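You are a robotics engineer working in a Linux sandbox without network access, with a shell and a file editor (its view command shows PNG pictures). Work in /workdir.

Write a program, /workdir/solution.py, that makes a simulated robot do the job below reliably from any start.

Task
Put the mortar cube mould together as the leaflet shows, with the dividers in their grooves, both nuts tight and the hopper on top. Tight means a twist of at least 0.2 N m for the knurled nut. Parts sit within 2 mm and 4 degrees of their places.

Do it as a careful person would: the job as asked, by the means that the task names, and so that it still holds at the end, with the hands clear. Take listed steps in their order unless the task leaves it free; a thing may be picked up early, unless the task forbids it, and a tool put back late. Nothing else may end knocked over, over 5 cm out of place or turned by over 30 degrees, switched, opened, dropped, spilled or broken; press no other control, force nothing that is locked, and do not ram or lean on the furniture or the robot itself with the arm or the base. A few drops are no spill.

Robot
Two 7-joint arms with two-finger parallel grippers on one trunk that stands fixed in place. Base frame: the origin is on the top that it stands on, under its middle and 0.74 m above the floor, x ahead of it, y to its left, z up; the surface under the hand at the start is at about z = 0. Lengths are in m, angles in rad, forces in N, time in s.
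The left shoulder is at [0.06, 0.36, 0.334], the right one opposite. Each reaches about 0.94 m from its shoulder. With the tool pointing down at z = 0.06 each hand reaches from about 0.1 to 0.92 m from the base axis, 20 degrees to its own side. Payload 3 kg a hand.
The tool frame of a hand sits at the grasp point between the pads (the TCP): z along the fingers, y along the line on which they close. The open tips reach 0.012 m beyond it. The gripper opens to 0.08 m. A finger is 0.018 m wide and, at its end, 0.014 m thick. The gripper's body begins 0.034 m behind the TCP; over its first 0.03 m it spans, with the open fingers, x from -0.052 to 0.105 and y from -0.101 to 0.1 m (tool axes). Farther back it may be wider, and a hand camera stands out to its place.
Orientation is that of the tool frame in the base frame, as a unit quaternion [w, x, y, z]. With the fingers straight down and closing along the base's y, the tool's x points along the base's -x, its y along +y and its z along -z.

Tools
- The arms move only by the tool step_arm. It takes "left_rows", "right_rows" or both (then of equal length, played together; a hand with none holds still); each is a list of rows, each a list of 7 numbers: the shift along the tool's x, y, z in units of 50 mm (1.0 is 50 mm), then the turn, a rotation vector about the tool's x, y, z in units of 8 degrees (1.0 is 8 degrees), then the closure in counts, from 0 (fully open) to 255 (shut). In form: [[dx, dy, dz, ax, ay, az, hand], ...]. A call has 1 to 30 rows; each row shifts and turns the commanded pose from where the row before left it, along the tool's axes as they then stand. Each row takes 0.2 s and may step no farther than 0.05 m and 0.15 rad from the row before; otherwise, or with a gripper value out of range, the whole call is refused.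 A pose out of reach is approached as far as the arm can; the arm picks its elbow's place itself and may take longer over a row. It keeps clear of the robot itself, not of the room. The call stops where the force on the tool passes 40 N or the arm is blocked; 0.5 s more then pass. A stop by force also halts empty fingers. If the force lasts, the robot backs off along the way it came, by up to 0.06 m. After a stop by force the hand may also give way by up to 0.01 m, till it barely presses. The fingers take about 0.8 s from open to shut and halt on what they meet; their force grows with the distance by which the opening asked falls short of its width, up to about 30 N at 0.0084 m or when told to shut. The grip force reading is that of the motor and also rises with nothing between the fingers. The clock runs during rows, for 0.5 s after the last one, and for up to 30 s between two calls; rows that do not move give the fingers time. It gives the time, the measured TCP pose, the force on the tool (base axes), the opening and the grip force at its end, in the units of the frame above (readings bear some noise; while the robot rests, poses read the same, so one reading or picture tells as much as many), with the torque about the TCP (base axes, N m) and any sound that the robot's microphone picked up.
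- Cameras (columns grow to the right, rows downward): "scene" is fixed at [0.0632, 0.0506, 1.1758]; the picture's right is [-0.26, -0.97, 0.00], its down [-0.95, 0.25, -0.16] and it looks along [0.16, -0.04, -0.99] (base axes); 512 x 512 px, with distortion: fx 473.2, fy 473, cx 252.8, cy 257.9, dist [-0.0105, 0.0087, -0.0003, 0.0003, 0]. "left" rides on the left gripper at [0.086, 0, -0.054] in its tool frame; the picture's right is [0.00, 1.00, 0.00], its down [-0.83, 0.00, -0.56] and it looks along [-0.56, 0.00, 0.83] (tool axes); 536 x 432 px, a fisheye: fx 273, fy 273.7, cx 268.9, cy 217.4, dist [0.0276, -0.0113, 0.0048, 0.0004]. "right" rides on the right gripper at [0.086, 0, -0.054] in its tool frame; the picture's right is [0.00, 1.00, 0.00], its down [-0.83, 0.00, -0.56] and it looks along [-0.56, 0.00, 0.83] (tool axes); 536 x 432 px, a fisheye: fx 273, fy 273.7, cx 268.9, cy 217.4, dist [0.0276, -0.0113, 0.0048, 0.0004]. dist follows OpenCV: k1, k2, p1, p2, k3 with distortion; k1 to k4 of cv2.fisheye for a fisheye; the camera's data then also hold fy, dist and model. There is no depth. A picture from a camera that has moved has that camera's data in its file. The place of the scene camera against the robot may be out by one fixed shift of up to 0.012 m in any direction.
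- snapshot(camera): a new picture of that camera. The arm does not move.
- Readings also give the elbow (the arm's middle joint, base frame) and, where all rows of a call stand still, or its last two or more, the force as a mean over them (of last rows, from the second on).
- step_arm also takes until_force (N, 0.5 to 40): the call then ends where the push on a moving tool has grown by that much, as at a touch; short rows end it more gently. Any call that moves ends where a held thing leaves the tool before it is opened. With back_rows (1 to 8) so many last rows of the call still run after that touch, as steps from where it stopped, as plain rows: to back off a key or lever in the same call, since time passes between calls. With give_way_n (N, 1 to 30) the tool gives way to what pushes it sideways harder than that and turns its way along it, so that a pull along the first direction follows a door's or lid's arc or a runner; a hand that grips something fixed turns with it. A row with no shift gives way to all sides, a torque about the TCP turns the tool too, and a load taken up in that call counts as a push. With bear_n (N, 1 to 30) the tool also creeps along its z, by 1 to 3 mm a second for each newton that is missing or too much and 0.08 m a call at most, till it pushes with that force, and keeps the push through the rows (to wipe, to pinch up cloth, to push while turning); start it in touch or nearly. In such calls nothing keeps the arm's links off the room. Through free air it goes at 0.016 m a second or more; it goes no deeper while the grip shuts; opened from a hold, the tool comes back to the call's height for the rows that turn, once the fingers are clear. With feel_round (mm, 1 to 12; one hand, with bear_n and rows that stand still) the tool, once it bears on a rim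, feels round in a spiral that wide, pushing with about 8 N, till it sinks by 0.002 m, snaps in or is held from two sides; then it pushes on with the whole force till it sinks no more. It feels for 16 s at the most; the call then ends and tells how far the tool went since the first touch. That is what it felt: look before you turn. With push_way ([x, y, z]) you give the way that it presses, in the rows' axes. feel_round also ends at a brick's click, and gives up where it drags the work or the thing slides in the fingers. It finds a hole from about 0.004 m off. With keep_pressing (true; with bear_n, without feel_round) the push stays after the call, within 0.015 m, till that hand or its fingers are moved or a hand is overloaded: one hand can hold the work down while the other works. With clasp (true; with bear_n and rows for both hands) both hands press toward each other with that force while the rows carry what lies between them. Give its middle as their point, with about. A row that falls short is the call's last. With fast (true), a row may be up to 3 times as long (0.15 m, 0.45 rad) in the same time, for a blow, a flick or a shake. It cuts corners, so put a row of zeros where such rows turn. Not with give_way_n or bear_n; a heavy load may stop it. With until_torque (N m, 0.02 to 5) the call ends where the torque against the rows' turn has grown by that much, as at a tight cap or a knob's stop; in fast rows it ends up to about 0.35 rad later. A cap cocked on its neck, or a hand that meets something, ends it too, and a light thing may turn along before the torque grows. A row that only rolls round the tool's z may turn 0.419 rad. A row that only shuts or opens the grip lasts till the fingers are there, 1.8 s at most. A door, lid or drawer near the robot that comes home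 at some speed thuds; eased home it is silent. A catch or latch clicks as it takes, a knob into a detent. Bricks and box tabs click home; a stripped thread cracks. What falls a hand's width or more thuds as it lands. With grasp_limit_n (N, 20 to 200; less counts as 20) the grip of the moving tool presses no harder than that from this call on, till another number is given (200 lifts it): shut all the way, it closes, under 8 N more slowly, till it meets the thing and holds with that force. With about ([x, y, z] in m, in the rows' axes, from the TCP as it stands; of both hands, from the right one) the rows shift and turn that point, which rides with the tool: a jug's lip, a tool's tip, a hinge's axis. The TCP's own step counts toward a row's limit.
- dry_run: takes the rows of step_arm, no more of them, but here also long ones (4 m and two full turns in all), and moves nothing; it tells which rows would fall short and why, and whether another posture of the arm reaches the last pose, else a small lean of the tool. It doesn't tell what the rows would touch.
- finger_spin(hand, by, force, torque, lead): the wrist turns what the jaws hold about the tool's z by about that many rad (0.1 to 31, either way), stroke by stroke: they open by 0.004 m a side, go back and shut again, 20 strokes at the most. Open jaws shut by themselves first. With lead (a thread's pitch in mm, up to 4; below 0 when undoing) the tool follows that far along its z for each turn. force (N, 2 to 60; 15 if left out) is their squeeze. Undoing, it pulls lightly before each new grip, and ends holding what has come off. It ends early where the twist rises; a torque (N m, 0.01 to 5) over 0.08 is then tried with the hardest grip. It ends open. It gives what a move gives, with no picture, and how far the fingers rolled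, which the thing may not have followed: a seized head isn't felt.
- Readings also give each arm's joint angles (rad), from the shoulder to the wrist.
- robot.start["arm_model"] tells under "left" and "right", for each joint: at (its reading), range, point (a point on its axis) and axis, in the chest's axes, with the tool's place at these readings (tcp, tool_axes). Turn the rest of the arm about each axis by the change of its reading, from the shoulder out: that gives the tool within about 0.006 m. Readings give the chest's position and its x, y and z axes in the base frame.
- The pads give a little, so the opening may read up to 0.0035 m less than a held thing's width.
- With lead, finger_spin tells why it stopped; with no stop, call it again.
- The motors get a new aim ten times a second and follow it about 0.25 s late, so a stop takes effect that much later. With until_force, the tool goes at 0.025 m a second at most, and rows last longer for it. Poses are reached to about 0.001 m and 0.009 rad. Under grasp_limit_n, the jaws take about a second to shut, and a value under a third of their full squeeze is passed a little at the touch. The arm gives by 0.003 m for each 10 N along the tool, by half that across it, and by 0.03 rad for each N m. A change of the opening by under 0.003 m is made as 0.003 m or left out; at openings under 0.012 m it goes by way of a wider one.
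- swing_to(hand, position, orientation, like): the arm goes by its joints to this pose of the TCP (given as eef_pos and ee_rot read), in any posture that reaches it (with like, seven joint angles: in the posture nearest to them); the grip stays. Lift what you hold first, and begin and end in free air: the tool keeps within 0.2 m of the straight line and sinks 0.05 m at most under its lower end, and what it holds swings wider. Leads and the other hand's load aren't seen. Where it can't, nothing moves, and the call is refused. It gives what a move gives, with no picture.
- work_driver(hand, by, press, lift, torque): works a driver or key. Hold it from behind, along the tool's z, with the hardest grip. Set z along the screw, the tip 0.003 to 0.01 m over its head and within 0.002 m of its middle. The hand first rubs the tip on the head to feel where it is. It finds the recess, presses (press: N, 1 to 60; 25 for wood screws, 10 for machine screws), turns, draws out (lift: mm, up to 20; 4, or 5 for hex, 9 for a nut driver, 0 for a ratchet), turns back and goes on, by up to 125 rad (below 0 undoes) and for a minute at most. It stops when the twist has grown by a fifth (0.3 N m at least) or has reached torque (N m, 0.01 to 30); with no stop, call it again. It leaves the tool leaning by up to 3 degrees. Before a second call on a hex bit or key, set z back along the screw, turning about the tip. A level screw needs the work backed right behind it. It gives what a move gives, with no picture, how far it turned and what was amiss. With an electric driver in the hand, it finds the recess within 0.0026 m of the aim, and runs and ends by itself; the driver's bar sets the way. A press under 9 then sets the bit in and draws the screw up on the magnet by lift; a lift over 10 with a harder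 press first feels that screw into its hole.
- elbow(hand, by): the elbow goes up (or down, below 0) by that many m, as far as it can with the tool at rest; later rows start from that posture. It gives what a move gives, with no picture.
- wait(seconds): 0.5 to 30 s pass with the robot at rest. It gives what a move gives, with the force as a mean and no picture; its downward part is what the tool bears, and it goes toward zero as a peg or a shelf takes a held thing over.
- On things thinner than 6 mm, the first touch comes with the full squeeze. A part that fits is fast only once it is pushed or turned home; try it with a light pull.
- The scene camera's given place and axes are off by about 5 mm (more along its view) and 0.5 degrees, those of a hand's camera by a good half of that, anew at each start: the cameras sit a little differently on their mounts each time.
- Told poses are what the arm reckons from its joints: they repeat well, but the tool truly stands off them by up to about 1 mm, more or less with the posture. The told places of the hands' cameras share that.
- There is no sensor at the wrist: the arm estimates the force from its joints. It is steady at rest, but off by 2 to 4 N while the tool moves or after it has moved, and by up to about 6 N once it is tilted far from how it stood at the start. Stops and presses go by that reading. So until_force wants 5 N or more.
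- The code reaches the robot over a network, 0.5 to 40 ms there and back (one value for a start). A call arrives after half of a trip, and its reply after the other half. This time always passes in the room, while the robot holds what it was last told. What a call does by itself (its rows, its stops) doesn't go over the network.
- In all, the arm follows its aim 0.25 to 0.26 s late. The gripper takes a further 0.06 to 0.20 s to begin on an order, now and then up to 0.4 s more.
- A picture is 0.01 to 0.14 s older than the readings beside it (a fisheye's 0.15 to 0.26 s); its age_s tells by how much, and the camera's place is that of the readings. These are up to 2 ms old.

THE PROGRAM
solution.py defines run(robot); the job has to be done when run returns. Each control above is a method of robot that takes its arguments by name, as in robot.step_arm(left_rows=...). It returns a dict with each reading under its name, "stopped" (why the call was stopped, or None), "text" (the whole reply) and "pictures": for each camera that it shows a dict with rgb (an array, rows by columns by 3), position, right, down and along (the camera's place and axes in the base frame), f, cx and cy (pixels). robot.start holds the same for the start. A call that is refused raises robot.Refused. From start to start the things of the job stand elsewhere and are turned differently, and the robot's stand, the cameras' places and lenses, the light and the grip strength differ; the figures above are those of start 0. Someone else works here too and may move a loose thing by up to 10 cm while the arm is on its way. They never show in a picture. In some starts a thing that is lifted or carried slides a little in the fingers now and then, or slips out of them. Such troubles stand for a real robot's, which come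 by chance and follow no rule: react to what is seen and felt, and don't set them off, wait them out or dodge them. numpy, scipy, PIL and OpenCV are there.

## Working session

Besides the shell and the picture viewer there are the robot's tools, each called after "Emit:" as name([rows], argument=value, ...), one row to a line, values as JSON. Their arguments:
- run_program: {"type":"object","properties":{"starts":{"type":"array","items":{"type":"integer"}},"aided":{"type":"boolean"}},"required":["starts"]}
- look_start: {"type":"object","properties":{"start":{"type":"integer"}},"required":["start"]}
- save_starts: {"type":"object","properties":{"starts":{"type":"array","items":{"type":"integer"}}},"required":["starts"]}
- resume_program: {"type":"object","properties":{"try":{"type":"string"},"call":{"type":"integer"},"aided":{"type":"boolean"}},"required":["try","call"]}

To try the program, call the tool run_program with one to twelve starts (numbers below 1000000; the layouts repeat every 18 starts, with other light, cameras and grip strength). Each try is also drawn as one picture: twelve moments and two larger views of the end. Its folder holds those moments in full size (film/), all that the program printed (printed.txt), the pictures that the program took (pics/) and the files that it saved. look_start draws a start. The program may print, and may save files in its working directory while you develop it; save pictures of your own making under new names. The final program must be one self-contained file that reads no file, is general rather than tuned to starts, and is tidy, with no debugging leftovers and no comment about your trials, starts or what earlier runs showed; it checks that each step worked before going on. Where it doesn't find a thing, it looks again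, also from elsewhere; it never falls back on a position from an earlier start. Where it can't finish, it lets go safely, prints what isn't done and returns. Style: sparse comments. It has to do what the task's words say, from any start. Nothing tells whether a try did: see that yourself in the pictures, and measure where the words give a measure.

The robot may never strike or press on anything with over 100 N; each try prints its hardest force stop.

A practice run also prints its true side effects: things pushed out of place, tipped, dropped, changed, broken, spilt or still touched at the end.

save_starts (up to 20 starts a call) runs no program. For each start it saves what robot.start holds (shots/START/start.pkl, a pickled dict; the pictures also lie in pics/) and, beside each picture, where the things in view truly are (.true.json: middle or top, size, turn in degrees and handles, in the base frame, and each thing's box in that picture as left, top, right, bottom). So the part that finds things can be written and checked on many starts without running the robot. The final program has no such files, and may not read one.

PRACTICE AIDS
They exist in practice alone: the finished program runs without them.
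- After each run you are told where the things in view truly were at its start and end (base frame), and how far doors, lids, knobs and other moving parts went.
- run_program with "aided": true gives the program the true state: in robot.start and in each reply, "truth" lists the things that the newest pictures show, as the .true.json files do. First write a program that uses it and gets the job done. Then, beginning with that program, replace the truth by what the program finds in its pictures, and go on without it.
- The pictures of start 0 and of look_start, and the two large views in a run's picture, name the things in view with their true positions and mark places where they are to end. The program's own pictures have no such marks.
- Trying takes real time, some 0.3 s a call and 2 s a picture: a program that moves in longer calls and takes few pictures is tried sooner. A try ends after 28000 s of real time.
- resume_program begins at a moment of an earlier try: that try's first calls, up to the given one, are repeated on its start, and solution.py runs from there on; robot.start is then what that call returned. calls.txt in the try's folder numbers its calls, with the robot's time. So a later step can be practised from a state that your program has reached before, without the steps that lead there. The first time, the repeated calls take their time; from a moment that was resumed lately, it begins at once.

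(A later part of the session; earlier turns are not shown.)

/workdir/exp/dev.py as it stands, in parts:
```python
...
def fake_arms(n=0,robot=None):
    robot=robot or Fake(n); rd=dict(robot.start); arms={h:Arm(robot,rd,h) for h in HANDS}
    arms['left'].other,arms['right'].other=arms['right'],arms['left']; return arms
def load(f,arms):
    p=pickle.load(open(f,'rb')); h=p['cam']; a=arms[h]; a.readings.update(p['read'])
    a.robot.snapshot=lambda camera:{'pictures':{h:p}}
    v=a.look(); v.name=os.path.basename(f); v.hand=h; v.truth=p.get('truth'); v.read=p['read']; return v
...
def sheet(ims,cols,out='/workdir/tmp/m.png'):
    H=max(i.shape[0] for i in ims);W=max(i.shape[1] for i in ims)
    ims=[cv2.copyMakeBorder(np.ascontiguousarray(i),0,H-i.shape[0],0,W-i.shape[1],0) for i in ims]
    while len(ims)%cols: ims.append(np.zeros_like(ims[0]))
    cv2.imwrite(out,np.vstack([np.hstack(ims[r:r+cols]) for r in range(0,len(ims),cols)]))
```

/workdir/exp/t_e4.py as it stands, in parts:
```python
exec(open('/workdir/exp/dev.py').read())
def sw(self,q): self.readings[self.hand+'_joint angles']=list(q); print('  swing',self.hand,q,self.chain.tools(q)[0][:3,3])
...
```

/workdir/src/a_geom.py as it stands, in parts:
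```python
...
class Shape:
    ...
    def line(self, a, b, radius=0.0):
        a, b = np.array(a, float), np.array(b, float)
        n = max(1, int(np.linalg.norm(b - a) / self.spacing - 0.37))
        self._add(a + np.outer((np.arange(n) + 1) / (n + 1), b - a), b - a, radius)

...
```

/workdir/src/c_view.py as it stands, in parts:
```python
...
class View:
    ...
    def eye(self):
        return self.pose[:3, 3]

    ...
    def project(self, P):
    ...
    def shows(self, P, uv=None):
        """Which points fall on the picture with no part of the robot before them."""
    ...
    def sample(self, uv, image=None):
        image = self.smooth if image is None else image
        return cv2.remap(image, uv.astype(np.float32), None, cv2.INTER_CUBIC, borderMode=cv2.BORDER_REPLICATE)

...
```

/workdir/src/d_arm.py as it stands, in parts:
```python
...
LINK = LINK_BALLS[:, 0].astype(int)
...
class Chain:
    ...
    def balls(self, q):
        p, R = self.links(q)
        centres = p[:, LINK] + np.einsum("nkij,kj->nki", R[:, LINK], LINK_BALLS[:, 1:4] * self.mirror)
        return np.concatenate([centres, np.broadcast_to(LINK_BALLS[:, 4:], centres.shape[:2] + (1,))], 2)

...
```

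Emit:
run_program(starts=[6,7,8,9,10,11,12,13,14,15,16,17])

```text
start 6: the program crashed; ended at 30 s after 25 calls; force stops 0; side effects: none; picture: runs/006_start6/film.png
truly, at the start (base frame, m): mould base middle [0.328, 0.091, 0.038], turned -101.0 degrees; mould middle wall middle [0.163, 0.009, 0.02], turned -93.0 degrees; mould side wall middle [0.007, 0.188, 0.02], turned -49.0 degrees; mould side wall middle [0.252, -0.173, 0.02], turned 94.0 degrees; mould divider middle [0.233, 0.416, 0.026], turned -90.0 degrees; mould divider middle [0.234, 0.378, 0.026], turned -90.0 degrees; mould divider middle [0.234, 0.34, 0.026], turned -90.0 degrees; mould divider middle [0.234, 0.302, 0.026], turned -90.0 degrees; clamp bar middle [0.353, 0.307, 0.009], turned -119.0 degrees; mould divider middle [0.101, -0.007, 0.026], turned -94.0 degrees; mould divider middle [0.098, -0.045, 0.026], turned -94.0 degrees; mould divider middle [0.096, -0.082, 0.026], turned -94.0 degrees; mould divider middle [0.094, -0.12, 0.026], turned -94.0 degrees; clamp bar middle [0.459, 0.477, 0.009], turned 141.0 degrees; filling hopper middle [0.42, -0.262, 0.02], turned -4.0 degrees; knurled nut middle [0.349, 0.425, 0.009], turned 110.0 degrees
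truly, at the end (base frame, m): mould base middle [0.328, 0.091, 0.038], turned -101.0 degrees; mould middle wall middle [0.163, 0.009, 0.02], turned -93.0 degrees; mould side wall middle [0.007, 0.188, 0.02], turned -49.0 degrees; mould side wall middle [0.252, -0.173, 0.02], turned 94.0 degrees; mould divider middle [0.233, 0.416, 0.026], turned -90.0 degrees; mould divider middle [0.234, 0.378, 0.026], turned -90.0 degrees; mould divider middle [0.234, 0.34, 0.026], turned -90.0 degrees; mould divider middle [0.234, 0.302, 0.026], turned -90.0 degrees; clamp bar middle [0.353, 0.307, 0.009], turned -119.0 degrees; mould divider middle [0.101, -0.007, 0.026], turned -94.0 degrees; mould divider middle [0.098, -0.045, 0.026], turned -94.0 degrees; mould divider middle [0.096, -0.082, 0.026], turned -94.0 degrees; mould divider middle [0.094, -0.12, 0.026], turned -94.0 degrees; clamp bar middle [0.459, 0.477, 0.009], turned 141.0 degrees; filling hopper middle [0.42, -0.262, 0.02], turned -4.0 degrees; knurled nut middle [0.349, 0.425, 0.009], turned 110.0 degrees
Traceback (most recent call last):
  File "solution.py", line 957, in run
    a.travel(q,room); a.look()
    ~~~~~~~~^^^^^^^^
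  File "solution.py", line 912, in travel
    self.swing(posture)
    ~~~~~~~~~~^^^^^^^^^
  File "solution.py", line 903, in swing
    raise Trouble(f"the {self.hand} arm was stopped: {reply['stopped']}")
<run_path>.Trouble: the right arm was stopped: stopped (right hand): the arm was blocked; the commanded pose is now the measured one

start 7: the program ran to its end; ended at 48 s after 36 calls; force stops 0; side effects: none; picture: runs/006_start7/film.png
truly, at the start (base frame, m): mould base middle [0.375, -0.057, 0.038], turned 114.0 degrees; mould middle wall middle [0.193, 0.007, 0.02], turned -77.0 degrees; mould side wall middle [0.079, 0.146, 0.02], turned -63.0 degrees; mould side wall middle [0.23, -0.266, 0.02], turned -80.0 degrees; mould divider middle [0.273, 0.23, 0.026], turned -90.0 degrees; mould divider middle [0.273, 0.192, 0.026], turned -90.0 degrees; mould divider middle [0.273, 0.154, 0.026], turned -90.0 degrees; mould divider middle [0.273, 0.116, 0.026], turned -90.0 degrees; clamp bar middle [0.442, 0.194, 0.009], turned 0.0 degrees; mould divider middle [0.387, -0.277, 0.026], turned -80.0 degrees; mould divider middle [0.394, -0.315, 0.026], turned -80.0 degrees; mould divider middle [0.401, -0.352, 0.026], turned -80.0 degrees; mould divider middle [0.408, -0.389, 0.026], turned -80.0 degrees; clamp bar middle [0.352, 0.285, 0.009], turned -150.0 degrees; filling hopper middle [0.543, -0.308, 0.02], turned -62.0 degrees; knurled nut middle [0.243, 0.348, 0.009], turned 175.0 degrees
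truly, at the end (base frame, m): mould base middle [0.375, -0.057, 0.038], turned 114.0 degrees; mould middle wall middle [0.193, 0.007, 0.02], turned -77.0 degrees; mould side wall middle [0.079, 0.146, 0.02], turned -63.0 degrees; mould side wall middle [0.23, -0.266, 0.02], turned -80.0 degrees; mould divider middle [0.273, 0.23, 0.026], turned -90.0 degrees; mould divider middle [0.273, 0.192, 0.026], turned -90.0 degrees; mould divider middle [0.273, 0.154, 0.026], turned -90.0 degrees; mould divider middle [0.273, 0.116, 0.026], turned -90.0 degrees; clamp bar middle [0.442, 0.194, 0.009], turned 0.0 degrees; mould divider middle [0.387, -0.277, 0.026], turned -80.0 degrees; mould divider middle [0.394, -0.315, 0.026], turned -80.0 degrees; mould divider middle [0.401, -0.352, 0.026], turned -80.0 degrees; mould divider middle [0.408, -0.389, 0.026], turned -80.0 degrees; clamp bar middle [0.352, 0.285, 0.009], turned -150.0 degrees; filling hopper middle [0.543, -0.308, 0.02], turned -62.0 degrees; knurled nut middle [0.243, 0.348, 0.009], turned 175.0 degrees

start 8: the program ran to its end; ended at 46 s after 36 calls; force stops 0; side effects: none; picture: runs/006_start8/film.png
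truly, at the start (base frame, m): mould base middle [0.348, 0.07, 0.038], turned 55.0 degrees; mould middle wall middle [0.18, 0.015, 0.02], turned -80.0 degrees; mould side wall middle [0.009, 0.171, 0.02], turned 176.0 degrees; mould side wall middle [0.204, -0.302, 0.02], turned 139.0 degrees; mould divider middle [0.23, 0.398, 0.026], turned -79.0 degrees; mould divider middle [0.237, 0.361, 0.026], turned -79.0 degrees; mould divider middle [0.244, 0.324, 0.026], turned -79.0 degrees; mould divider middle [0.252, 0.286, 0.026], turned -79.0 degrees; clamp bar middle [0.352, 0.246, 0.009], turned -75.0 degrees; mould divider middle [0.331, -0.117, 0.026], turned -79.0 degrees; mould divider middle [0.338, -0.154, 0.026], turned -79.0 degrees; mould divider middle [0.345, -0.192, 0.026], turned -79.0 degrees; mould divider middle [0.352, -0.229, 0.026], turned -79.0 degrees; clamp bar middle [0.414, 0.519, 0.009], turned -132.0 degrees; filling hopper middle [0.508, -0.213, 0.02], turned -169.0 degrees; knurled nut middle [0.444, 0.327, 0.009], turned -149.0 degrees
truly, at the end (base frame, m): mould base middle [0.348, 0.07, 0.038], turned 55.0 degrees; mould middle wall middle [0.18, 0.015, 0.02], turned -80.0 degrees; mould side wall middle [0.009, 0.171, 0.02], turned 176.0 degrees; mould side wall middle [0.204, -0.302, 0.02], turned 139.0 degrees; mould divider middle [0.23, 0.398, 0.026], turned -79.0 degrees; mould divider middle [0.237, 0.361, 0.026], turned -79.0 degrees; mould divider middle [0.244, 0.324, 0.026], turned -79.0 degrees; mould divider middle [0.252, 0.286, 0.026], turned -79.0 degrees; clamp bar middle [0.352, 0.246, 0.009], turned -75.0 degrees; mould divider middle [0.331, -0.117, 0.026], turned -79.0 degrees; mould divider middle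 [0.338, -0.154, 0.026], turned -79.0 degrees; mould divider middle [0.345, -0.192, 0.026], turned -79.0 degrees; mould divider middle [0.352, -0.229, 0.026], turned -79.0 degrees; clamp bar middle [0.414, 0.519, 0.009], turned -132.0 degrees; filling hopper middle [0.508, -0.213, 0.02], turned -169.0 degrees; knurled nut middle [0.444, 0.327, 0.009], turned -149.0 degrees

start 9: the program ran to its end; ended at 50 s after 36 calls; force stops 0; side effects: none; picture: runs/006_start9/film.png
truly, at the start (base frame, m): mould base middle [0.371, -0.099, 0.038], turned -1.0 degrees; mould middle wall middle [0.175, -0.107, 0.02], turned -85.0 degrees; mould side wall middle [0.16, 0.174, 0.02], turned -91.0 degrees; mould side wall middle [0.109, -0.112, 0.02], turned 100.0 degrees; mould divider middle [0.328, 0.164, 0.026], turned -65.0 degrees; mould divider middle [0.344, 0.129, 0.026], turned -65.0 degrees; mould divider middle [0.361, 0.095, 0.026], turned -65.0 degrees; mould divider middle [0.377, 0.061, 0.026], turned -65.0 degrees; clamp bar middle [0.575, 0.248, 0.009], turned -171.0 degrees; mould divider middle [0.299, -0.284, 0.026], turned -101.0 degrees; mould divider middle [0.292, -0.322, 0.026], turned -101.0 degrees; mould divider middle [0.285, -0.359, 0.026], turned -101.0 degrees; mould divider middle [0.278, -0.396, 0.026], turned -101.0 degrees; clamp bar middle [0.471, 0.064, 0.009], turned -14.0 degrees; filling hopper middle [0.419, -0.34, 0.02], turned -92.0 degrees; knurled nut middle [0.319, 0.309, 0.009], turned -158.0 degrees
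truly, at the end (base frame, m): mould base middle [0.371, -0.099, 0.038], turned -1.0 degrees; mould middle wall middle [0.175, -0.107, 0.02], turned -85.0 degrees; mould side wall middle [0.16, 0.174, 0.02], turned -91.0 degrees; mould side wall middle [0.109, -0.112, 0.02], turned 100.0 degrees; mould divider middle [0.328, 0.164, 0.026], turned -65.0 degrees; mould divider middle [0.344, 0.129, 0.026], turned -65.0 degrees; mould divider middle [0.361, 0.095, 0.026], turned -65.0 degrees; mould divider middle [0.377, 0.061, 0.026], turned -65.0 degrees; clamp bar middle [0.575, 0.248, 0.009], turned -171.0 degrees; mould divider middle [0.299, -0.284, 0.026], turned -101.0 degrees; mould divider middle [0.292, -0.322, 0.026], turned -101.0 degrees; mould divider middle [0.285, -0.359, 0.026], turned -101.0 degrees; mould divider middle [0.278, -0.396, 0.026], turned -101.0 degrees; clamp bar middle [0.471, 0.064, 0.009], turned -14.0 degrees; filling hopper middle [0.419, -0.34, 0.02], turned -92.0 degrees; knurled nut middle [0.319, 0.309, 0.009], turned -158.0 degrees

start 10: the program ran to its end; ended at 47 s after 36 calls; force stops 0; side effects: none; picture: runs/006_start10/film.png
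truly, at the start (base frame, m): mould base middle [0.427, 0.004, 0.038], turned -94.0 degrees; mould middle wall middle [0.157, -0.08, 0.02], turned 90.0 degrees; mould side wall middle [0.234, 0.243, 0.02], turned -84.0 degrees; mould side wall middle [0.259, -0.129, 0.02], turned -89.0 degrees; mould divider middle [0.315, 0.284, 0.026], turned -74.0 degrees; mould divider middle [0.325, 0.247, 0.026], turned -74.0 degrees; mould divider middle [0.335, 0.211, 0.026], turned -74.0 degrees; mould divider middle [0.346, 0.174, 0.026], turned -74.0 degrees; clamp bar middle [0.352, 0.393, 0.009], turned -99.0 degrees; mould divider middle [0.326, -0.175, 0.026], turned -85.0 degrees; mould divider middle [0.33, -0.213, 0.026], turned -85.0 degrees; mould divider middle [0.333, -0.251, 0.026], turned -85.0 degrees; mould divider middle [0.336, -0.289, 0.026], turned -85.0 degrees; clamp bar middle [-0.002, 0.22, 0.009], turned -89.0 degrees; filling hopper middle [0.484, -0.265, 0.02], turned -88.0 degrees; knurled nut middle [0.143, 0.193, 0.009], turned 13.0 degrees
truly, at the end (base frame, m): mould base middle [0.427, 0.004, 0.038], turned -94.0 degrees; mould middle wall middle [0.157, -0.08, 0.02], turned 90.0 degrees; mould side wall middle [0.234, 0.243, 0.02], turned -84.0 degrees; mould side wall middle [0.259, -0.129, 0.02], turned -89.0 degrees; mould divider middle [0.315, 0.284, 0.026], turned -74.0 degrees; mould divider middle [0.325, 0.247, 0.026], turned -74.0 degrees; mould divider middle [0.335, 0.211, 0.026], turned -74.0 degrees; mould divider middle [0.346, 0.174, 0.026], turned -74.0 degrees; clamp bar middle [0.352, 0.393, 0.009], turned -99.0 degrees; mould divider middle [0.326, -0.175, 0.026], turned -85.0 degrees; mould divider middle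 [0.33, -0.213, 0.026], turned -85.0 degrees; mould divider middle [0.333, -0.251, 0.026], turned -85.0 degrees; mould divider middle [0.336, -0.289, 0.026], turned -85.0 degrees; clamp bar middle [-0.002, 0.22, 0.009], turned -89.0 degrees; filling hopper middle [0.484, -0.265, 0.02], turned -88.0 degrees; knurled nut middle [0.143, 0.193, 0.009], turned 13.0 degrees

start 11: the program ran to its end; ended at 48 s after 36 calls; force stops 0; side effects: none; picture: runs/006_start11/film.png
truly, at the start (base frame, m): mould base middle [0.427, -0.075, 0.038], turned -97.0 degrees; mould middle wall middle [0.136, -0.073, 0.02], turned 178.0 degrees; mould side wall middle [0.145, 0.106, 0.02], turned -15.0 degrees; mould side wall middle [0.51, -0.445, 0.02], turned -178.0 degrees; mould divider middle [0.294, 0.199, 0.026], turned -86.0 degrees; mould divider middle [0.297, 0.161, 0.026], turned -86.0 degrees; mould divider middle [0.3, 0.123, 0.026], turned -86.0 degrees; mould divider middle [0.302, 0.085, 0.026], turned -86.0 degrees; clamp bar middle [0.449, 0.321, 0.009], turned 169.0 degrees; mould divider middle [0.28, -0.285, 0.026], turned -81.0 degrees; mould divider middle [0.286, -0.323, 0.026], turned -81.0 degrees; mould divider middle [0.292, -0.36, 0.026], turned -81.0 degrees; mould divider middle [0.298, -0.398, 0.026], turned -81.0 degrees; clamp bar middle [0.431, 0.216, 0.009], turned -77.0 degrees; filling hopper middle [0.444, -0.328, 0.02], turned -86.0 degrees; knurled nut middle [0.173, 0.241, 0.009], turned -129.0 degrees
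truly, at the end (base frame, m): mould base middle [0.427, -0.075, 0.038], turned -97.0 degrees; mould middle wall middle [0.136, -0.073, 0.02], turned 178.0 degrees; mould side wall middle [0.145, 0.106, 0.02], turned -15.0 degrees; mould side wall middle [0.51, -0.445, 0.02], turned -178.0 degrees; mould divider middle [0.294, 0.199, 0.026], turned -86.0 degrees; mould divider middle [0.297, 0.161, 0.026], turned -86.0 degrees; mould divider middle [0.3, 0.123, 0.026], turned -86.0 degrees; mould divider middle [0.302, 0.085, 0.026], turned -86.0 degrees; clamp bar middle [0.449, 0.321, 0.009], turned 169.0 degrees; mould divider middle [0.28, -0.285, 0.026], turned -81.0 degrees; mould divider middle [0.286, -0.323, 0.026], turned -81.0 degrees; mould divider middle [0.292, -0.36, 0.026], turned -81.0 degrees; mould divider middle [0.298, -0.398, 0.026], turned -81.0 degrees; clamp bar middle [0.431, 0.216, 0.009], turned -77.0 degrees; filling hopper middle [0.444, -0.328, 0.02], turned -86.0 degrees; knurled nut middle [0.173, 0.241, 0.009], turned -129.0 degrees

start 12: the program ran to its end; ended at 48 s after 36 calls; force stops 0; side effects: none; picture: runs/006_start12/film.png
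truly, at the start (base frame, m): mould base middle [0.391, 0.224, 0.038], turned -86.0 degrees; mould middle wall middle [0.251, 0.217, 0.02], turned 89.0 degrees; mould side wall middle [0.171, 0.563, 0.02], turned 133.0 degrees; mould side wall middle [0.221, -0.16, 0.02], turned 98.0 degrees; mould divider middle [0.37, 0.508, 0.026], turned -97.0 degrees; mould divider middle [0.365, 0.47, 0.026], turned -97.0 degrees; mould divider middle [0.36, 0.433, 0.026], turned -97.0 degrees; mould divider middle [0.355, 0.395, 0.026], turned -97.0 degrees; clamp bar middle [0.129, 0.222, 0.009], turned -86.0 degrees; mould divider middle [0.313, 0.022, 0.026], turned -86.0 degrees; mould divider middle [0.316, -0.015, 0.026], turned -86.0 degrees; mould divider middle [0.319, -0.053, 0.026], turned -86.0 degrees; mould divider middle [0.322, -0.091, 0.026], turned -86.0 degrees; clamp bar middle [0.523, 0.518, 0.009], turned -143.0 degrees; filling hopper middle [0.508, -0.116, 0.02], turned -170.0 degrees; knurled nut middle [0.448, 0.418, 0.009], turned -78.0 degrees
truly, at the end (base frame, m): mould base middle [0.391, 0.224, 0.038], turned -86.0 degrees; mould middle wall middle [0.251, 0.217, 0.02], turned 89.0 degrees; mould side wall middle [0.171, 0.563, 0.02], turned 133.0 degrees; mould side wall middle [0.221, -0.16, 0.02], turned 98.0 degrees; mould divider middle [0.37, 0.508, 0.026], turned -97.0 degrees; mould divider middle [0.365, 0.47, 0.026], turned -97.0 degrees; mould divider middle [0.36, 0.433, 0.026], turned -97.0 degrees; mould divider middle [0.355, 0.395, 0.026], turned -97.0 degrees; clamp bar middle [0.129, 0.222, 0.009], turned -86.0 degrees; mould divider middle [0.313, 0.022, 0.026], turned -86.0 degrees; mould divider middle [0.316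, -0.015, 0.026], turned -86.0 degrees; mould divider middle [0.319, -0.053, 0.026], turned -86.0 degrees; mould divider middle [0.322, -0.091, 0.026], turned -86.0 degrees; clamp bar middle [0.523, 0.518, 0.009], turned -143.0 degrees; filling hopper middle [0.508, -0.116, 0.02], turned -170.0 degrees; knurled nut middle [0.448, 0.418, 0.009], turned -78.0 degrees

start 13: the program ran to its end; ended at 48 s after 36 calls; force stops 0; side effects: none; picture: runs/006_start13/film.png
truly, at the start (base frame, m): mould base middle [0.44, -0.185, 0.038], turned -178.0 degrees; mould middle wall middle [0.23, -0.25, 0.02], turned -99.0 degrees; mould side wall middle [0.14, 0.109, 0.02], turned -23.0 degrees; mould side wall middle [0.238, -0.498, 0.02], turned 102.0 degrees; mould divider middle [0.397, 0.17, 0.026], turned -97.0 degrees; mould divider middle [0.392, 0.132, 0.026], turned -97.0 degrees; mould divider middle [0.387, 0.095, 0.026], turned -97.0 degrees; mould divider middle [0.382, 0.057, 0.026], turned -97.0 degrees; clamp bar middle [0.574, 0.204, 0.009], turned -76.0 degrees; mould divider middle [0.369, -0.341, 0.026], turned -85.0 degrees; mould divider middle [0.373, -0.379, 0.026], turned -85.0 degrees; mould divider middle [0.376, -0.417, 0.026], turned -85.0 degrees; mould divider middle [0.38, -0.455, 0.026], turned -85.0 degrees; clamp bar middle [0.61, 0.155, 0.009], turned 96.0 degrees; filling hopper middle [0.503, -0.363, 0.02], turned -88.0 degrees; knurled nut middle [0.281, 0.098, 0.009], turned -130.0 degrees
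truly, at the end (base frame, m): mould base middle [0.44, -0.185, 0.038], turned -178.0 degrees; mould middle wall middle [0.23, -0.25, 0.02], turned -99.0 degrees; mould side wall middle [0.14, 0.109, 0.02], turned -23.0 degrees; mould side wall middle [0.238, -0.498, 0.02], turned 102.0 degrees; mould divider middle [0.397, 0.17, 0.026], turned -97.0 degrees; mould divider middle [0.392, 0.132, 0.026], turned -97.0 degrees; mould divider middle [0.387, 0.095, 0.026], turned -97.0 degrees; mould divider middle [0.382, 0.057, 0.026], turned -97.0 degrees; clamp bar middle [0.574, 0.204, 0.009], turned -76.0 degrees; mould divider middle [0.369, -0.341, 0.026], turned -85.0 degrees; mould divider middle [0.373, -0.379, 0.026], turned -85.0 degrees; mould divider middle [0.376, -0.417, 0.026], turned -85.0 degrees; mould divider middle [0.38, -0.455, 0.026], turned -85.0 degrees; clamp bar middle [0.61, 0.155, 0.009], turned 96.0 degrees; filling hopper middle [0.503, -0.363, 0.02], turned -88.0 degrees; knurled nut middle [0.281, 0.098, 0.009], turned -130.0 degrees

start 14: the program ran to its end; ended at 45 s after 36 calls; force stops 0; side effects: none; picture: runs/006_start14/film.png
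truly, at the start (base frame, m): mould base middle [0.402, 0.063, 0.038], turned -107.0 degrees; mould middle wall middle [0.248, 0.124, 0.02], turned -99.0 degrees; mould side wall middle [0.483, 0.486, 0.02], turned -174.0 degrees; mould side wall middle [0.093, 0.079, 0.02], turned 79.0 degrees; mould divider middle [0.37, 0.356, 0.026], turned -111.0 degrees; mould divider middle [0.356, 0.32, 0.026], turned -111.0 degrees; mould divider middle [0.343, 0.285, 0.026], turned -111.0 degrees; mould divider middle [0.329, 0.249, 0.026], turned -111.0 degrees; clamp bar middle [0.245, 0.42, 0.009], turned 171.0 degrees; mould divider middle [0.278, -0.135, 0.026], turned -109.0 degrees; mould divider middle [0.266, -0.171, 0.026], turned -109.0 degrees; mould divider middle [0.253, -0.206, 0.026], turned -109.0 degrees; mould divider middle [0.24, -0.242, 0.026], turned -109.0 degrees; clamp bar middle [0.503, 0.231, 0.009], turned 67.0 degrees; filling hopper middle [0.415, -0.239, 0.02], turned 49.0 degrees; knurled nut middle [0.538, 0.303, 0.009], turned 129.0 degrees
truly, at the end (base frame, m): mould base middle [0.402, 0.063, 0.038], turned -107.0 degrees; mould middle wall middle [0.248, 0.124, 0.02], turned -99.0 degrees; mould side wall middle [0.483, 0.486, 0.02], turned -174.0 degrees; mould side wall middle [0.093, 0.079, 0.02], turned 79.0 degrees; mould divider middle [0.37, 0.356, 0.026], turned -111.0 degrees; mould divider middle [0.356, 0.32, 0.026], turned -111.0 degrees; mould divider middle [0.343, 0.285, 0.026], turned -111.0 degrees; mould divider middle [0.329, 0.249, 0.026], turned -111.0 degrees; clamp bar middle [0.245, 0.42, 0.009], turned 171.0 degrees; mould divider middle [0.278, -0.135, 0.026], turned -109.0 degrees; mould divider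 middle [0.266, -0.171, 0.026], turned -109.0 degrees; mould divider middle [0.253, -0.206, 0.026], turned -109.0 degrees; mould divider middle [0.24, -0.242, 0.026], turned -109.0 degrees; clamp bar middle [0.503, 0.231, 0.009], turned 67.0 degrees; filling hopper middle [0.415, -0.239, 0.02], turned 49.0 degrees; knurled nut middle [0.538, 0.303, 0.009], turned 129.0 degrees

start 15: the program ran to its end; ended at 46 s after 36 calls; force stops 0; side effects: none; picture: runs/006_start15/film.png
truly, at the start (base frame, m): mould base middle [0.425, 0.218, 0.038], turned -103.0 degrees; mould middle wall middle [0.273, 0.277, 0.02], turned -92.0 degrees; mould side wall middle [0.138, 0.494, 0.02], turned -32.0 degrees; mould side wall middle [0.157, 0.091, 0.02], turned -124.0 degrees; mould divider middle [0.302, 0.544, 0.026], turned -83.0 degrees; mould divider middle [0.307, 0.507, 0.026], turned -83.0 degrees; mould divider middle [0.311, 0.469, 0.026], turned -83.0 degrees; mould divider middle [0.316, 0.431, 0.026], turned -83.0 degrees; clamp bar middle [0.432, 0.455, 0.009], turned -80.0 degrees; mould divider middle [0.28, 0.029, 0.026], turned -83.0 degrees; mould divider middle [0.285, -0.009, 0.026], turned -83.0 degrees; mould divider middle [0.29, -0.047, 0.026], turned -83.0 degrees; mould divider middle [0.295, -0.084, 0.026], turned -83.0 degrees; clamp bar middle [0.466, 0.545, 0.009], turned 87.0 degrees; filling hopper middle [0.449, -0.059, 0.02], turned -70.0 degrees; knurled nut middle [0.173, 0.244, 0.009], turned 165.0 degrees
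truly, at the end (base frame, m): mould base middle [0.425, 0.218, 0.038], turned -103.0 degrees; mould middle wall middle [0.273, 0.277, 0.02], turned -92.0 degrees; mould side wall middle [0.138, 0.494, 0.02], turned -32.0 degrees; mould side wall middle [0.157, 0.091, 0.02], turned -124.0 degrees; mould divider middle [0.302, 0.544, 0.026], turned -83.0 degrees; mould divider middle [0.307, 0.507, 0.026], turned -83.0 degrees; mould divider middle [0.311, 0.469, 0.026], turned -83.0 degrees; mould divider middle [0.316, 0.431, 0.026], turned -83.0 degrees; clamp bar middle [0.432, 0.455, 0.009], turned -80.0 degrees; mould divider middle [0.28, 0.029, 0.026], turned -83.0 degrees; mould divider middle [0.285, -0.009, 0.026], turned -83.0 degrees; mould divider middle [0.29, -0.047, 0.026], turned -83.0 degrees; mould divider middle [0.295, -0.084, 0.026], turned -83.0 degrees; clamp bar middle [0.466, 0.545, 0.009], turned 87.0 degrees; filling hopper middle [0.449, -0.059, 0.02], turned -70.0 degrees; knurled nut middle [0.173, 0.244, 0.009], turned 165.0 degrees

start 16: the program ran to its end; ended at 48 s after 36 calls; force stops 0; side effects: none; picture: runs/006_start16/film.png
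truly, at the start (base frame, m): mould base middle [0.419, 0.074, 0.038], turned -106.0 degrees; mould middle wall middle [0.171, 0.08, 0.02], turned 8.0 degrees; mould side wall middle [0.579, 0.444, 0.02], turned -13.0 degrees; mould side wall middle [0.173, -0.122, 0.02], turned 97.0 degrees; mould divider middle [0.417, 0.42, 0.026], turned -113.0 degrees; mould divider middle [0.403, 0.385, 0.026], turned -113.0 degrees; mould divider middle [0.388, 0.35, 0.026], turned -113.0 degrees; mould divider middle [0.373, 0.315, 0.026], turned -113.0 degrees; clamp bar middle [0.598, 0.344, 0.009], turned 100.0 degrees; mould divider middle [0.312, -0.078, 0.026], turned -104.0 degrees; mould divider middle [0.303, -0.115, 0.026], turned -104.0 degrees; mould divider middle [0.294, -0.152, 0.026], turned -104.0 degrees; mould divider middle [0.285, -0.189, 0.026], turned -104.0 degrees; clamp bar middle [0.247, 0.236, 0.009], turned -57.0 degrees; filling hopper middle [0.434, -0.174, 0.02], turned -95.0 degrees; knurled nut middle [0.563, 0.529, 0.009], turned 11.0 degrees
truly, at the end (base frame, m): mould base middle [0.419, 0.074, 0.038], turned -106.0 degrees; mould middle wall middle [0.171, 0.08, 0.02], turned 8.0 degrees; mould side wall middle [0.579, 0.444, 0.02], turned -13.0 degrees; mould side wall middle [0.173, -0.122, 0.02], turned 97.0 degrees; mould divider middle [0.417, 0.42, 0.026], turned -113.0 degrees; mould divider middle [0.403, 0.385, 0.026], turned -113.0 degrees; mould divider middle [0.388, 0.35, 0.026], turned -113.0 degrees; mould divider middle [0.373, 0.315, 0.026], turned -113.0 degrees; clamp bar middle [0.598, 0.344, 0.009], turned 100.0 degrees; mould divider middle [0.312, -0.078, 0.026], turned -104.0 degrees; mould divider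 middle [0.303, -0.115, 0.026], turned -104.0 degrees; mould divider middle [0.294, -0.152, 0.026], turned -104.0 degrees; mould divider middle [0.285, -0.189, 0.026], turned -104.0 degrees; clamp bar middle [0.247, 0.236, 0.009], turned -57.0 degrees; filling hopper middle [0.434, -0.174, 0.02], turned -95.0 degrees; knurled nut middle [0.563, 0.529, 0.009], turned 11.0 degrees

start 17: the program ran to its end; ended at 47 s after 36 calls; force stops 0; side effects: none; picture: runs/006_start17/film.png
truly, at the start (base frame, m): mould base middle [0.409, -0.161, 0.038], turned -79.0 degrees; mould middle wall middle [0.143, -0.061, 0.02], turned -50.0 degrees; mould side wall middle [0.181, 0.191, 0.02], turned -161.0 degrees; mould side wall middle [0.311, -0.486, 0.02], turned -47.0 degrees; mould divider middle [0.35, 0.138, 0.026], turned -92.0 degrees; mould divider middle [0.349, 0.1, 0.026], turned -92.0 degrees; mould divider middle [0.348, 0.062, 0.026], turned -92.0 degrees; mould divider middle [0.347, 0.024, 0.026], turned -92.0 degrees; clamp bar middle [0.227, -0.272, 0.009], turned 89.0 degrees; mould divider middle [0.41, -0.362, 0.026], turned -77.0 degrees; mould divider middle [0.418, -0.399, 0.026], turned -77.0 degrees; mould divider middle [0.426, -0.436, 0.026], turned -77.0 degrees; mould divider middle [0.435, -0.473, 0.026], turned -77.0 degrees; clamp bar middle [0.538, 0.134, 0.009], turned -97.0 degrees; filling hopper middle [0.542, -0.414, 0.02], turned 102.0 degrees; knurled nut middle [0.217, -0.198, 0.009], turned 34.0 degrees
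truly, at the end (base frame, m): mould base middle [0.409, -0.161, 0.038], turned -79.0 degrees; mould middle wall middle [0.143, -0.061, 0.02], turned -50.0 degrees; mould side wall middle [0.181, 0.191, 0.02], turned -161.0 degrees; mould side wall middle [0.311, -0.486, 0.02], turned -47.0 degrees; mould divider middle [0.35, 0.138, 0.026], turned -92.0 degrees; mould divider middle [0.349, 0.1, 0.026], turned -92.0 degrees; mould divider middle [0.348, 0.062, 0.026], turned -92.0 degrees; mould divider middle [0.347, 0.024, 0.026], turned -92.0 degrees; clamp bar middle [0.227, -0.272, 0.009], turned 89.0 degrees; mould divider middle [0.41, -0.362, 0.026], turned -77.0 degrees; mould divider middle [0.418, -0.399, 0.026], turned -77.0 degrees; mould divider middle [0.426, -0.436, 0.026], turned -77.0 degrees; mould divider middle [0.435, -0.473, 0.026], turned -77.0 degrees; clamp bar middle [0.538, 0.134, 0.009], turned -97.0 degrees; filling hopper middle [0.542, -0.414, 0.02], turned 102.0 degrees; knurled nut middle [0.217, -0.198, 0.009], turned 34.0 degrees
```

```bash
cd /workdir && cut -c1-260 runs/006_start6/log.txt | tail -8; cat runs/006_start6/printed.txt | head -20; cat tmp/mont.py
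```

```text
snap s006 left
  23.4 swing_to left n=0 {} p=[495.8 275.8 410.7] F=[-0.5, -1.6, 0.8] w=0.08 J=[ 0.19 -0.36  0.    2.25  0.    1.26 -1.4 ] dq=0.01
  25.5 swing_to left n=0 {} p=[328.7 544.4 617.3] F=[1.1, -1.0, 1.5] w=0.08 J=[-0.57 -0.6  -0.02  1.9  -0.01  1.84 -0.58] dq=0.03
  26.9 swing_to right n=0 {} p=[ 329.8 -619.9  340. ] F=[0.1, 0.3, -0.5] w=0.08 J=[-0.63 -0.22  0.04  2.28 -0.31  1.6  -0.52] dq=0.03
snap s007 right
  28.2 swing_to right n=0 {} p=[ 551.1 -449.   340.4] F=[-0.9, -1.5, -1.4] w=0.08 J=[-0.4   0.07  0.25  1.92 -0.07  1.51 -0.13] dq=0.04
snap s008 right
  30.3 swing_to right n=0 {} p=[ 559.6 -332.6  339.7] F=[-0.5, -0.6, -0.1] w=0.08 J=[-0.28  0.06  0.33  1.93 -0.    1.49  0.08] dq=0.35 | the right wrist leant on something, up to 219 N / hardest press of base, trunk or arm so far: 37 N / stops so far: 1 / sto
Traceback (most recent call last):
  File "solution.py", line 957, in run
    a.travel(q,room); a.look()
    ~~~~~~~~^^^^^^^^
  File "solution.py", line 912, in travel
    self.swing(posture)
    ~~~~~~~~~~^^^^^^^^^
  File "solution.py", line 903, in swing
    raise Trouble(f"the {self.hand} arm was stopped: {reply['stopped']}")
<run_path>.Trouble: the right arm was stopped: stopped (right hand): the arm was blocked; the commanded pose is now the measured one
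import cv2,numpy as np,pickle,sys
# usage: mont.py out cols scale files...
out,cols,sc=sys.argv[1],int(sys.argv[2]),float(sys.argv[3])
ims=[]
for f in sys.argv[4:]:
    if f.endswith('.pkl'): im=pickle.load(open(f,'rb'))['rgb'][...,::-1]
    else: im=cv2.imread(f)
    if im.shape[:2]==(432,536): im=im[::-1,::-1]
    im=cv2.resize(np.ascontiguousarray(im),None,fx=sc,fy=sc,interpolation=cv2.INTER_CUBIC)
    cv2.putText(im,f.split('/')[-1],(5,16),0,0.55,(0,255,255),1)
    ims.append(im)
H=max(i.shape[0] for i in ims);W=max(i.shape[1] for i in ims)
ims=[cv2.copyMakeBorder(i,0,H-i.shape[0],0,W-i.shape[1],0) for i in ims]
while len(ims)%cols: ims.append(np.zeros_like(ims[0]))
cv2.imwrite(out,np.vstack([np.hstack(ims[r:r+cols]) for r in range(0,len(ims),cols)]))
```

View /workdir/runs/006_start6/film.png

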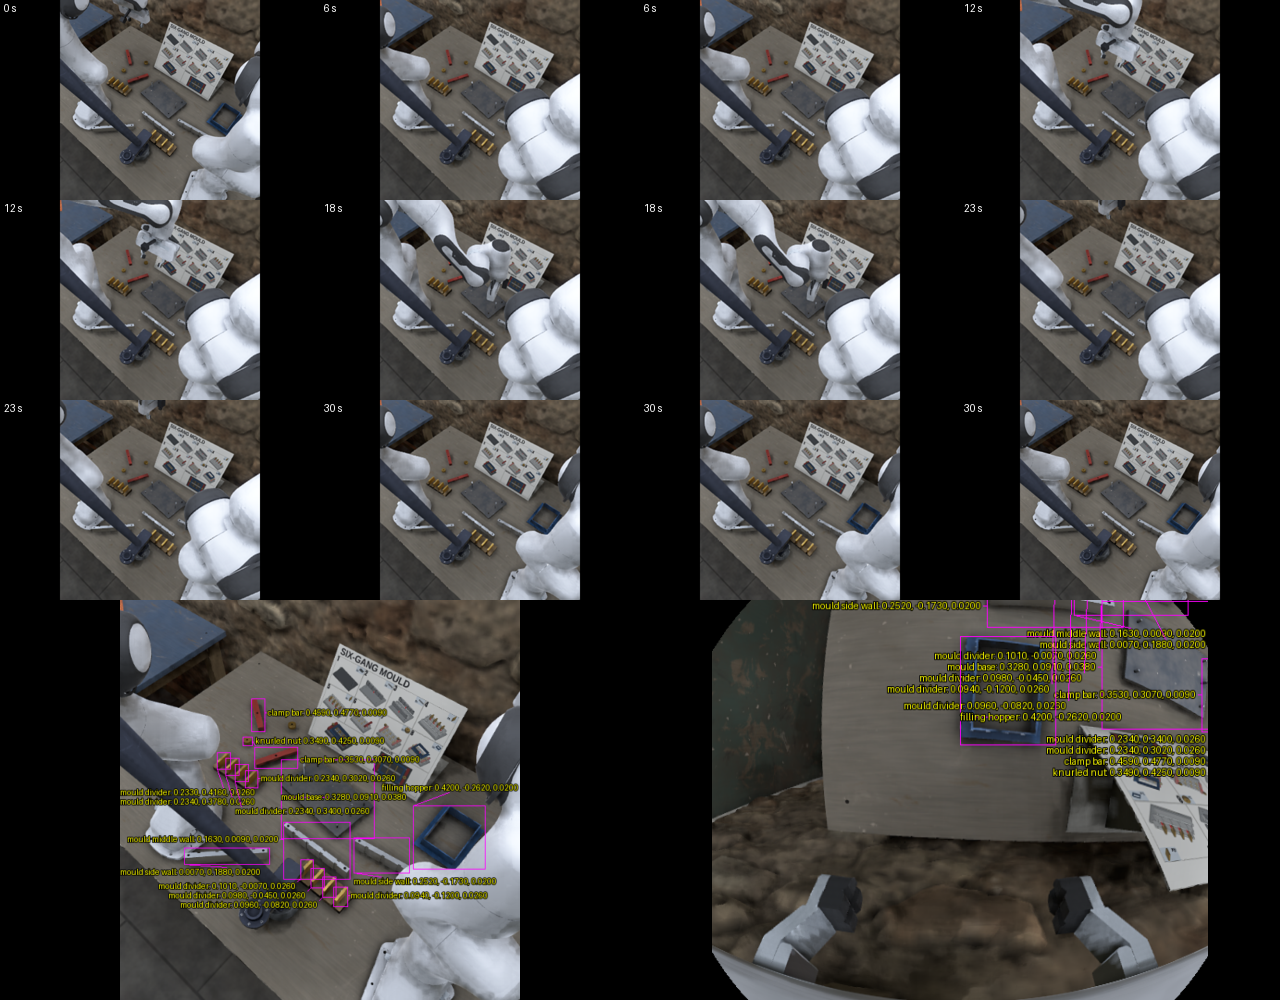

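```bash
cd /workdir && cat > exp/mos.py <<'E'
exec(open('/workdir/exp/dev.py').read())
def rundir(n): return f'/workdir/runs/00{5 if n<6 else 6}_start{n}'
def views_of(n):
    arms=fake_arms(n); return [load(f,arms) for f in sorted(glob.glob(rundir(n)+'/s*.pkl'))]
def mosaic(vs,res=0.004,z=0,x0=-.25,x1=.95,y0=-1.0,y1=1.1):
    X,Y=np.meshgrid(np.arange(x1,x0,-res),np.arange(y1,y0,-res),indexing='ij')
    P=np.c_[X.ravel(),Y.ravel(),np.full(X.size,z)]
    best=np.full(len(P),-1e9); out=np.zeros((len(P),3))
    for v in vs:
        uv=v.project(P); ok=v.shows(P,uv); d=P-v.eye
        s=np.where(ok,-np.hypot(d[:,0],d[:,1])/v.eye[2],-1e9)
        c=v.sample(uv.reshape(*X.shape,2),v.rgb).reshape(-1,3)
        m=s>best; out[m]=c[m]; best[m]=s[m]
    im=np.clip(out*1.3,0,255).reshape(*X.shape,3).astype(np.uint8)[...,::-1].copy()
    for x in (0,.6,.7,.8): cv2.line(im,(0,int((x1-x)/res)),(im.shape[1],int((x1-x)/res)),(0,255,255) if x in(0,.7) else (0,120,120),1)
    for y in (-.8,.8): cv2.line(im,(int((y1-y)/res),0),(int((y1-y)/res),999),(0,255,255),1)
    return im
if __name__=='__main__' and len(sys.argv)>1:
    ims=[]
    for n in map(int,sys.argv[1:]):
        im=mosaic([v for v in views_of(n) if v.eye[2]>.3]); cv2.putText(im,str(n),(5,290),0,.8,(0,255,0),2); ims.append(im)
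    sheet(ims,3)
E
python exp/mos.py 0 1 2 3 4 5 6 7 8 && cp tmp/m.png tmp/m1.png && python exp/mos.py 9 10 11 12 13 14 15 16 17
```

```text
(no output)
```

View /workdir/tmp/m1.png

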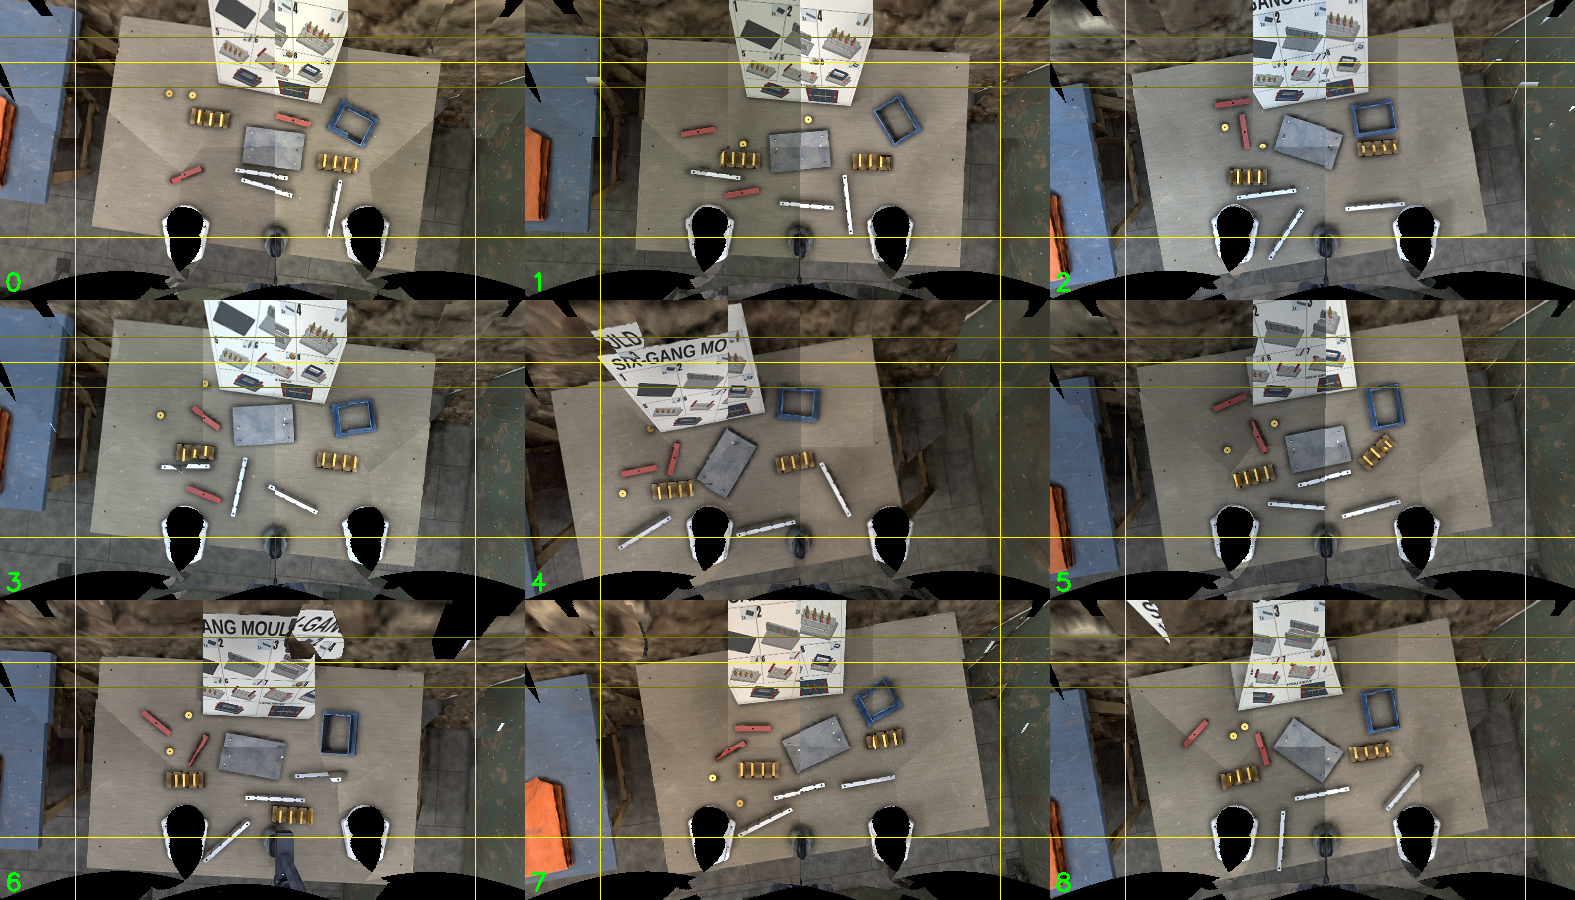

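View /workdir/tmp/m.png

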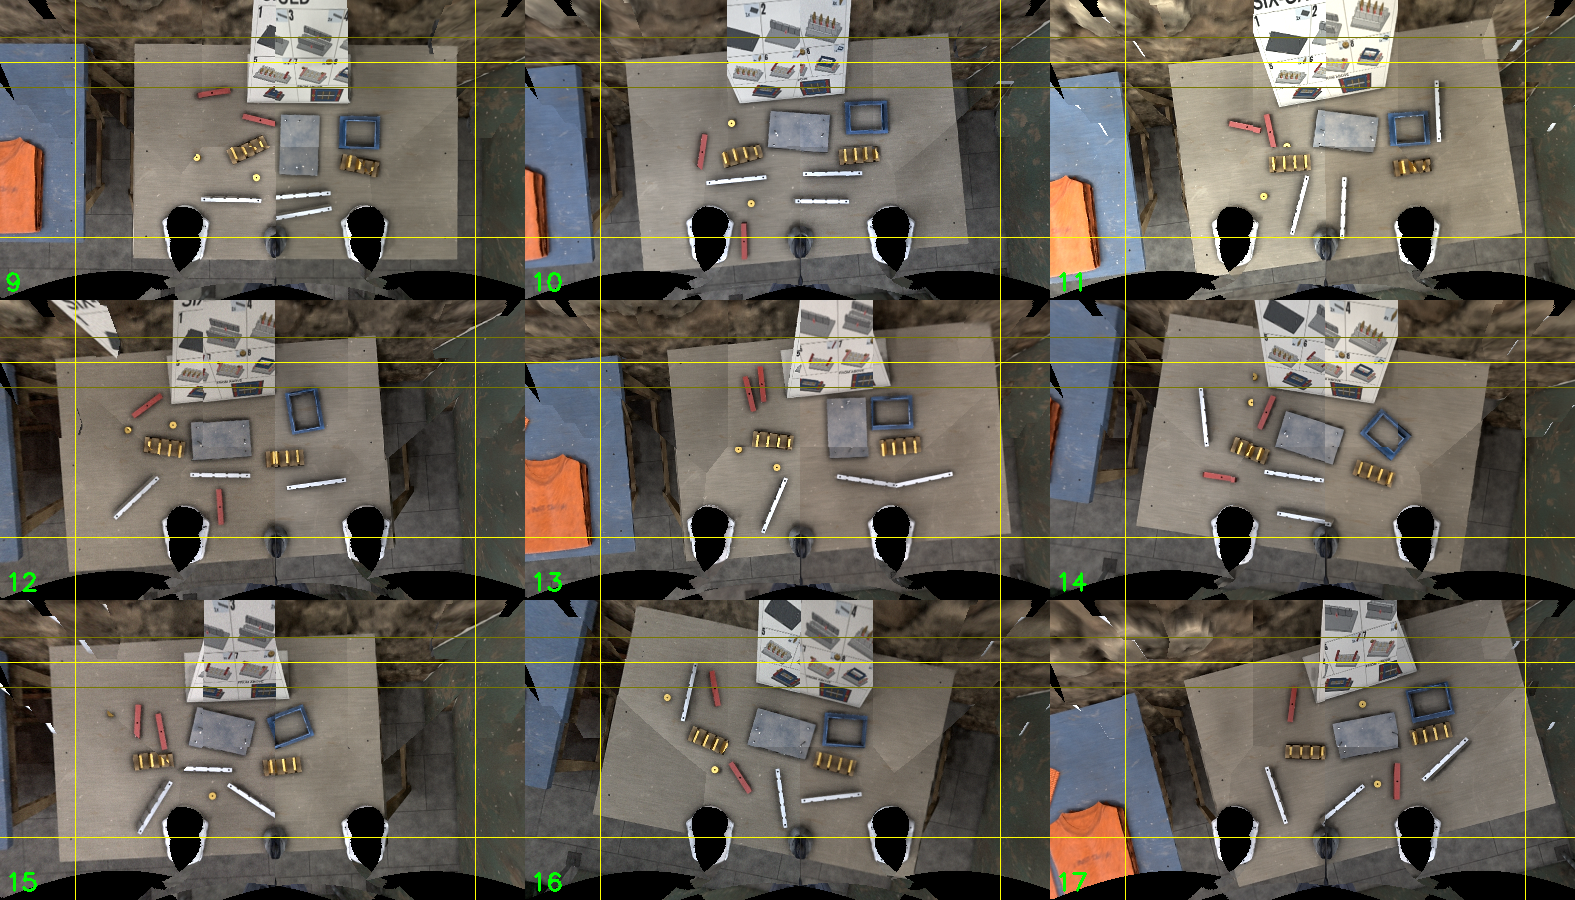

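```bash
cd /workdir && cat > tmp/w.py <<'E'
import sys; sys.argv=sys.argv[:1]
exec(open('/workdir/exp/mos.py').read())
ims=[]
for n in (4,12,15,6):
    vs=[v for v in views_of(n) if v.hand=='right' and v.eye[2]>.3]
    im=mosaic(vs[:2],res=.004,z=-.74,x0=-.3,x1=1.0,y0=-1.2,y1=0.0)
    for y in (-.6,-.7,-.9): cv2.line(im,(int((0-y)/.004),0),(int((0-y)/.004),999),(0,0,255),1)
    ims.append(im)
sheet(ims,4)
a=fake_arms(6)['right']
b=a.chain.balls(np.array([-0.28,0.06,0.33,1.93,-0.,1.49,0.08]))[0]
k=np.argmax(b[:,0]+b[:,3]); print(k,LINK[k],b[k]*1e3)
E
python tmp/w.py
```

```text
23 6 [ 637.37 -335.81  564.45   50.  ]
```

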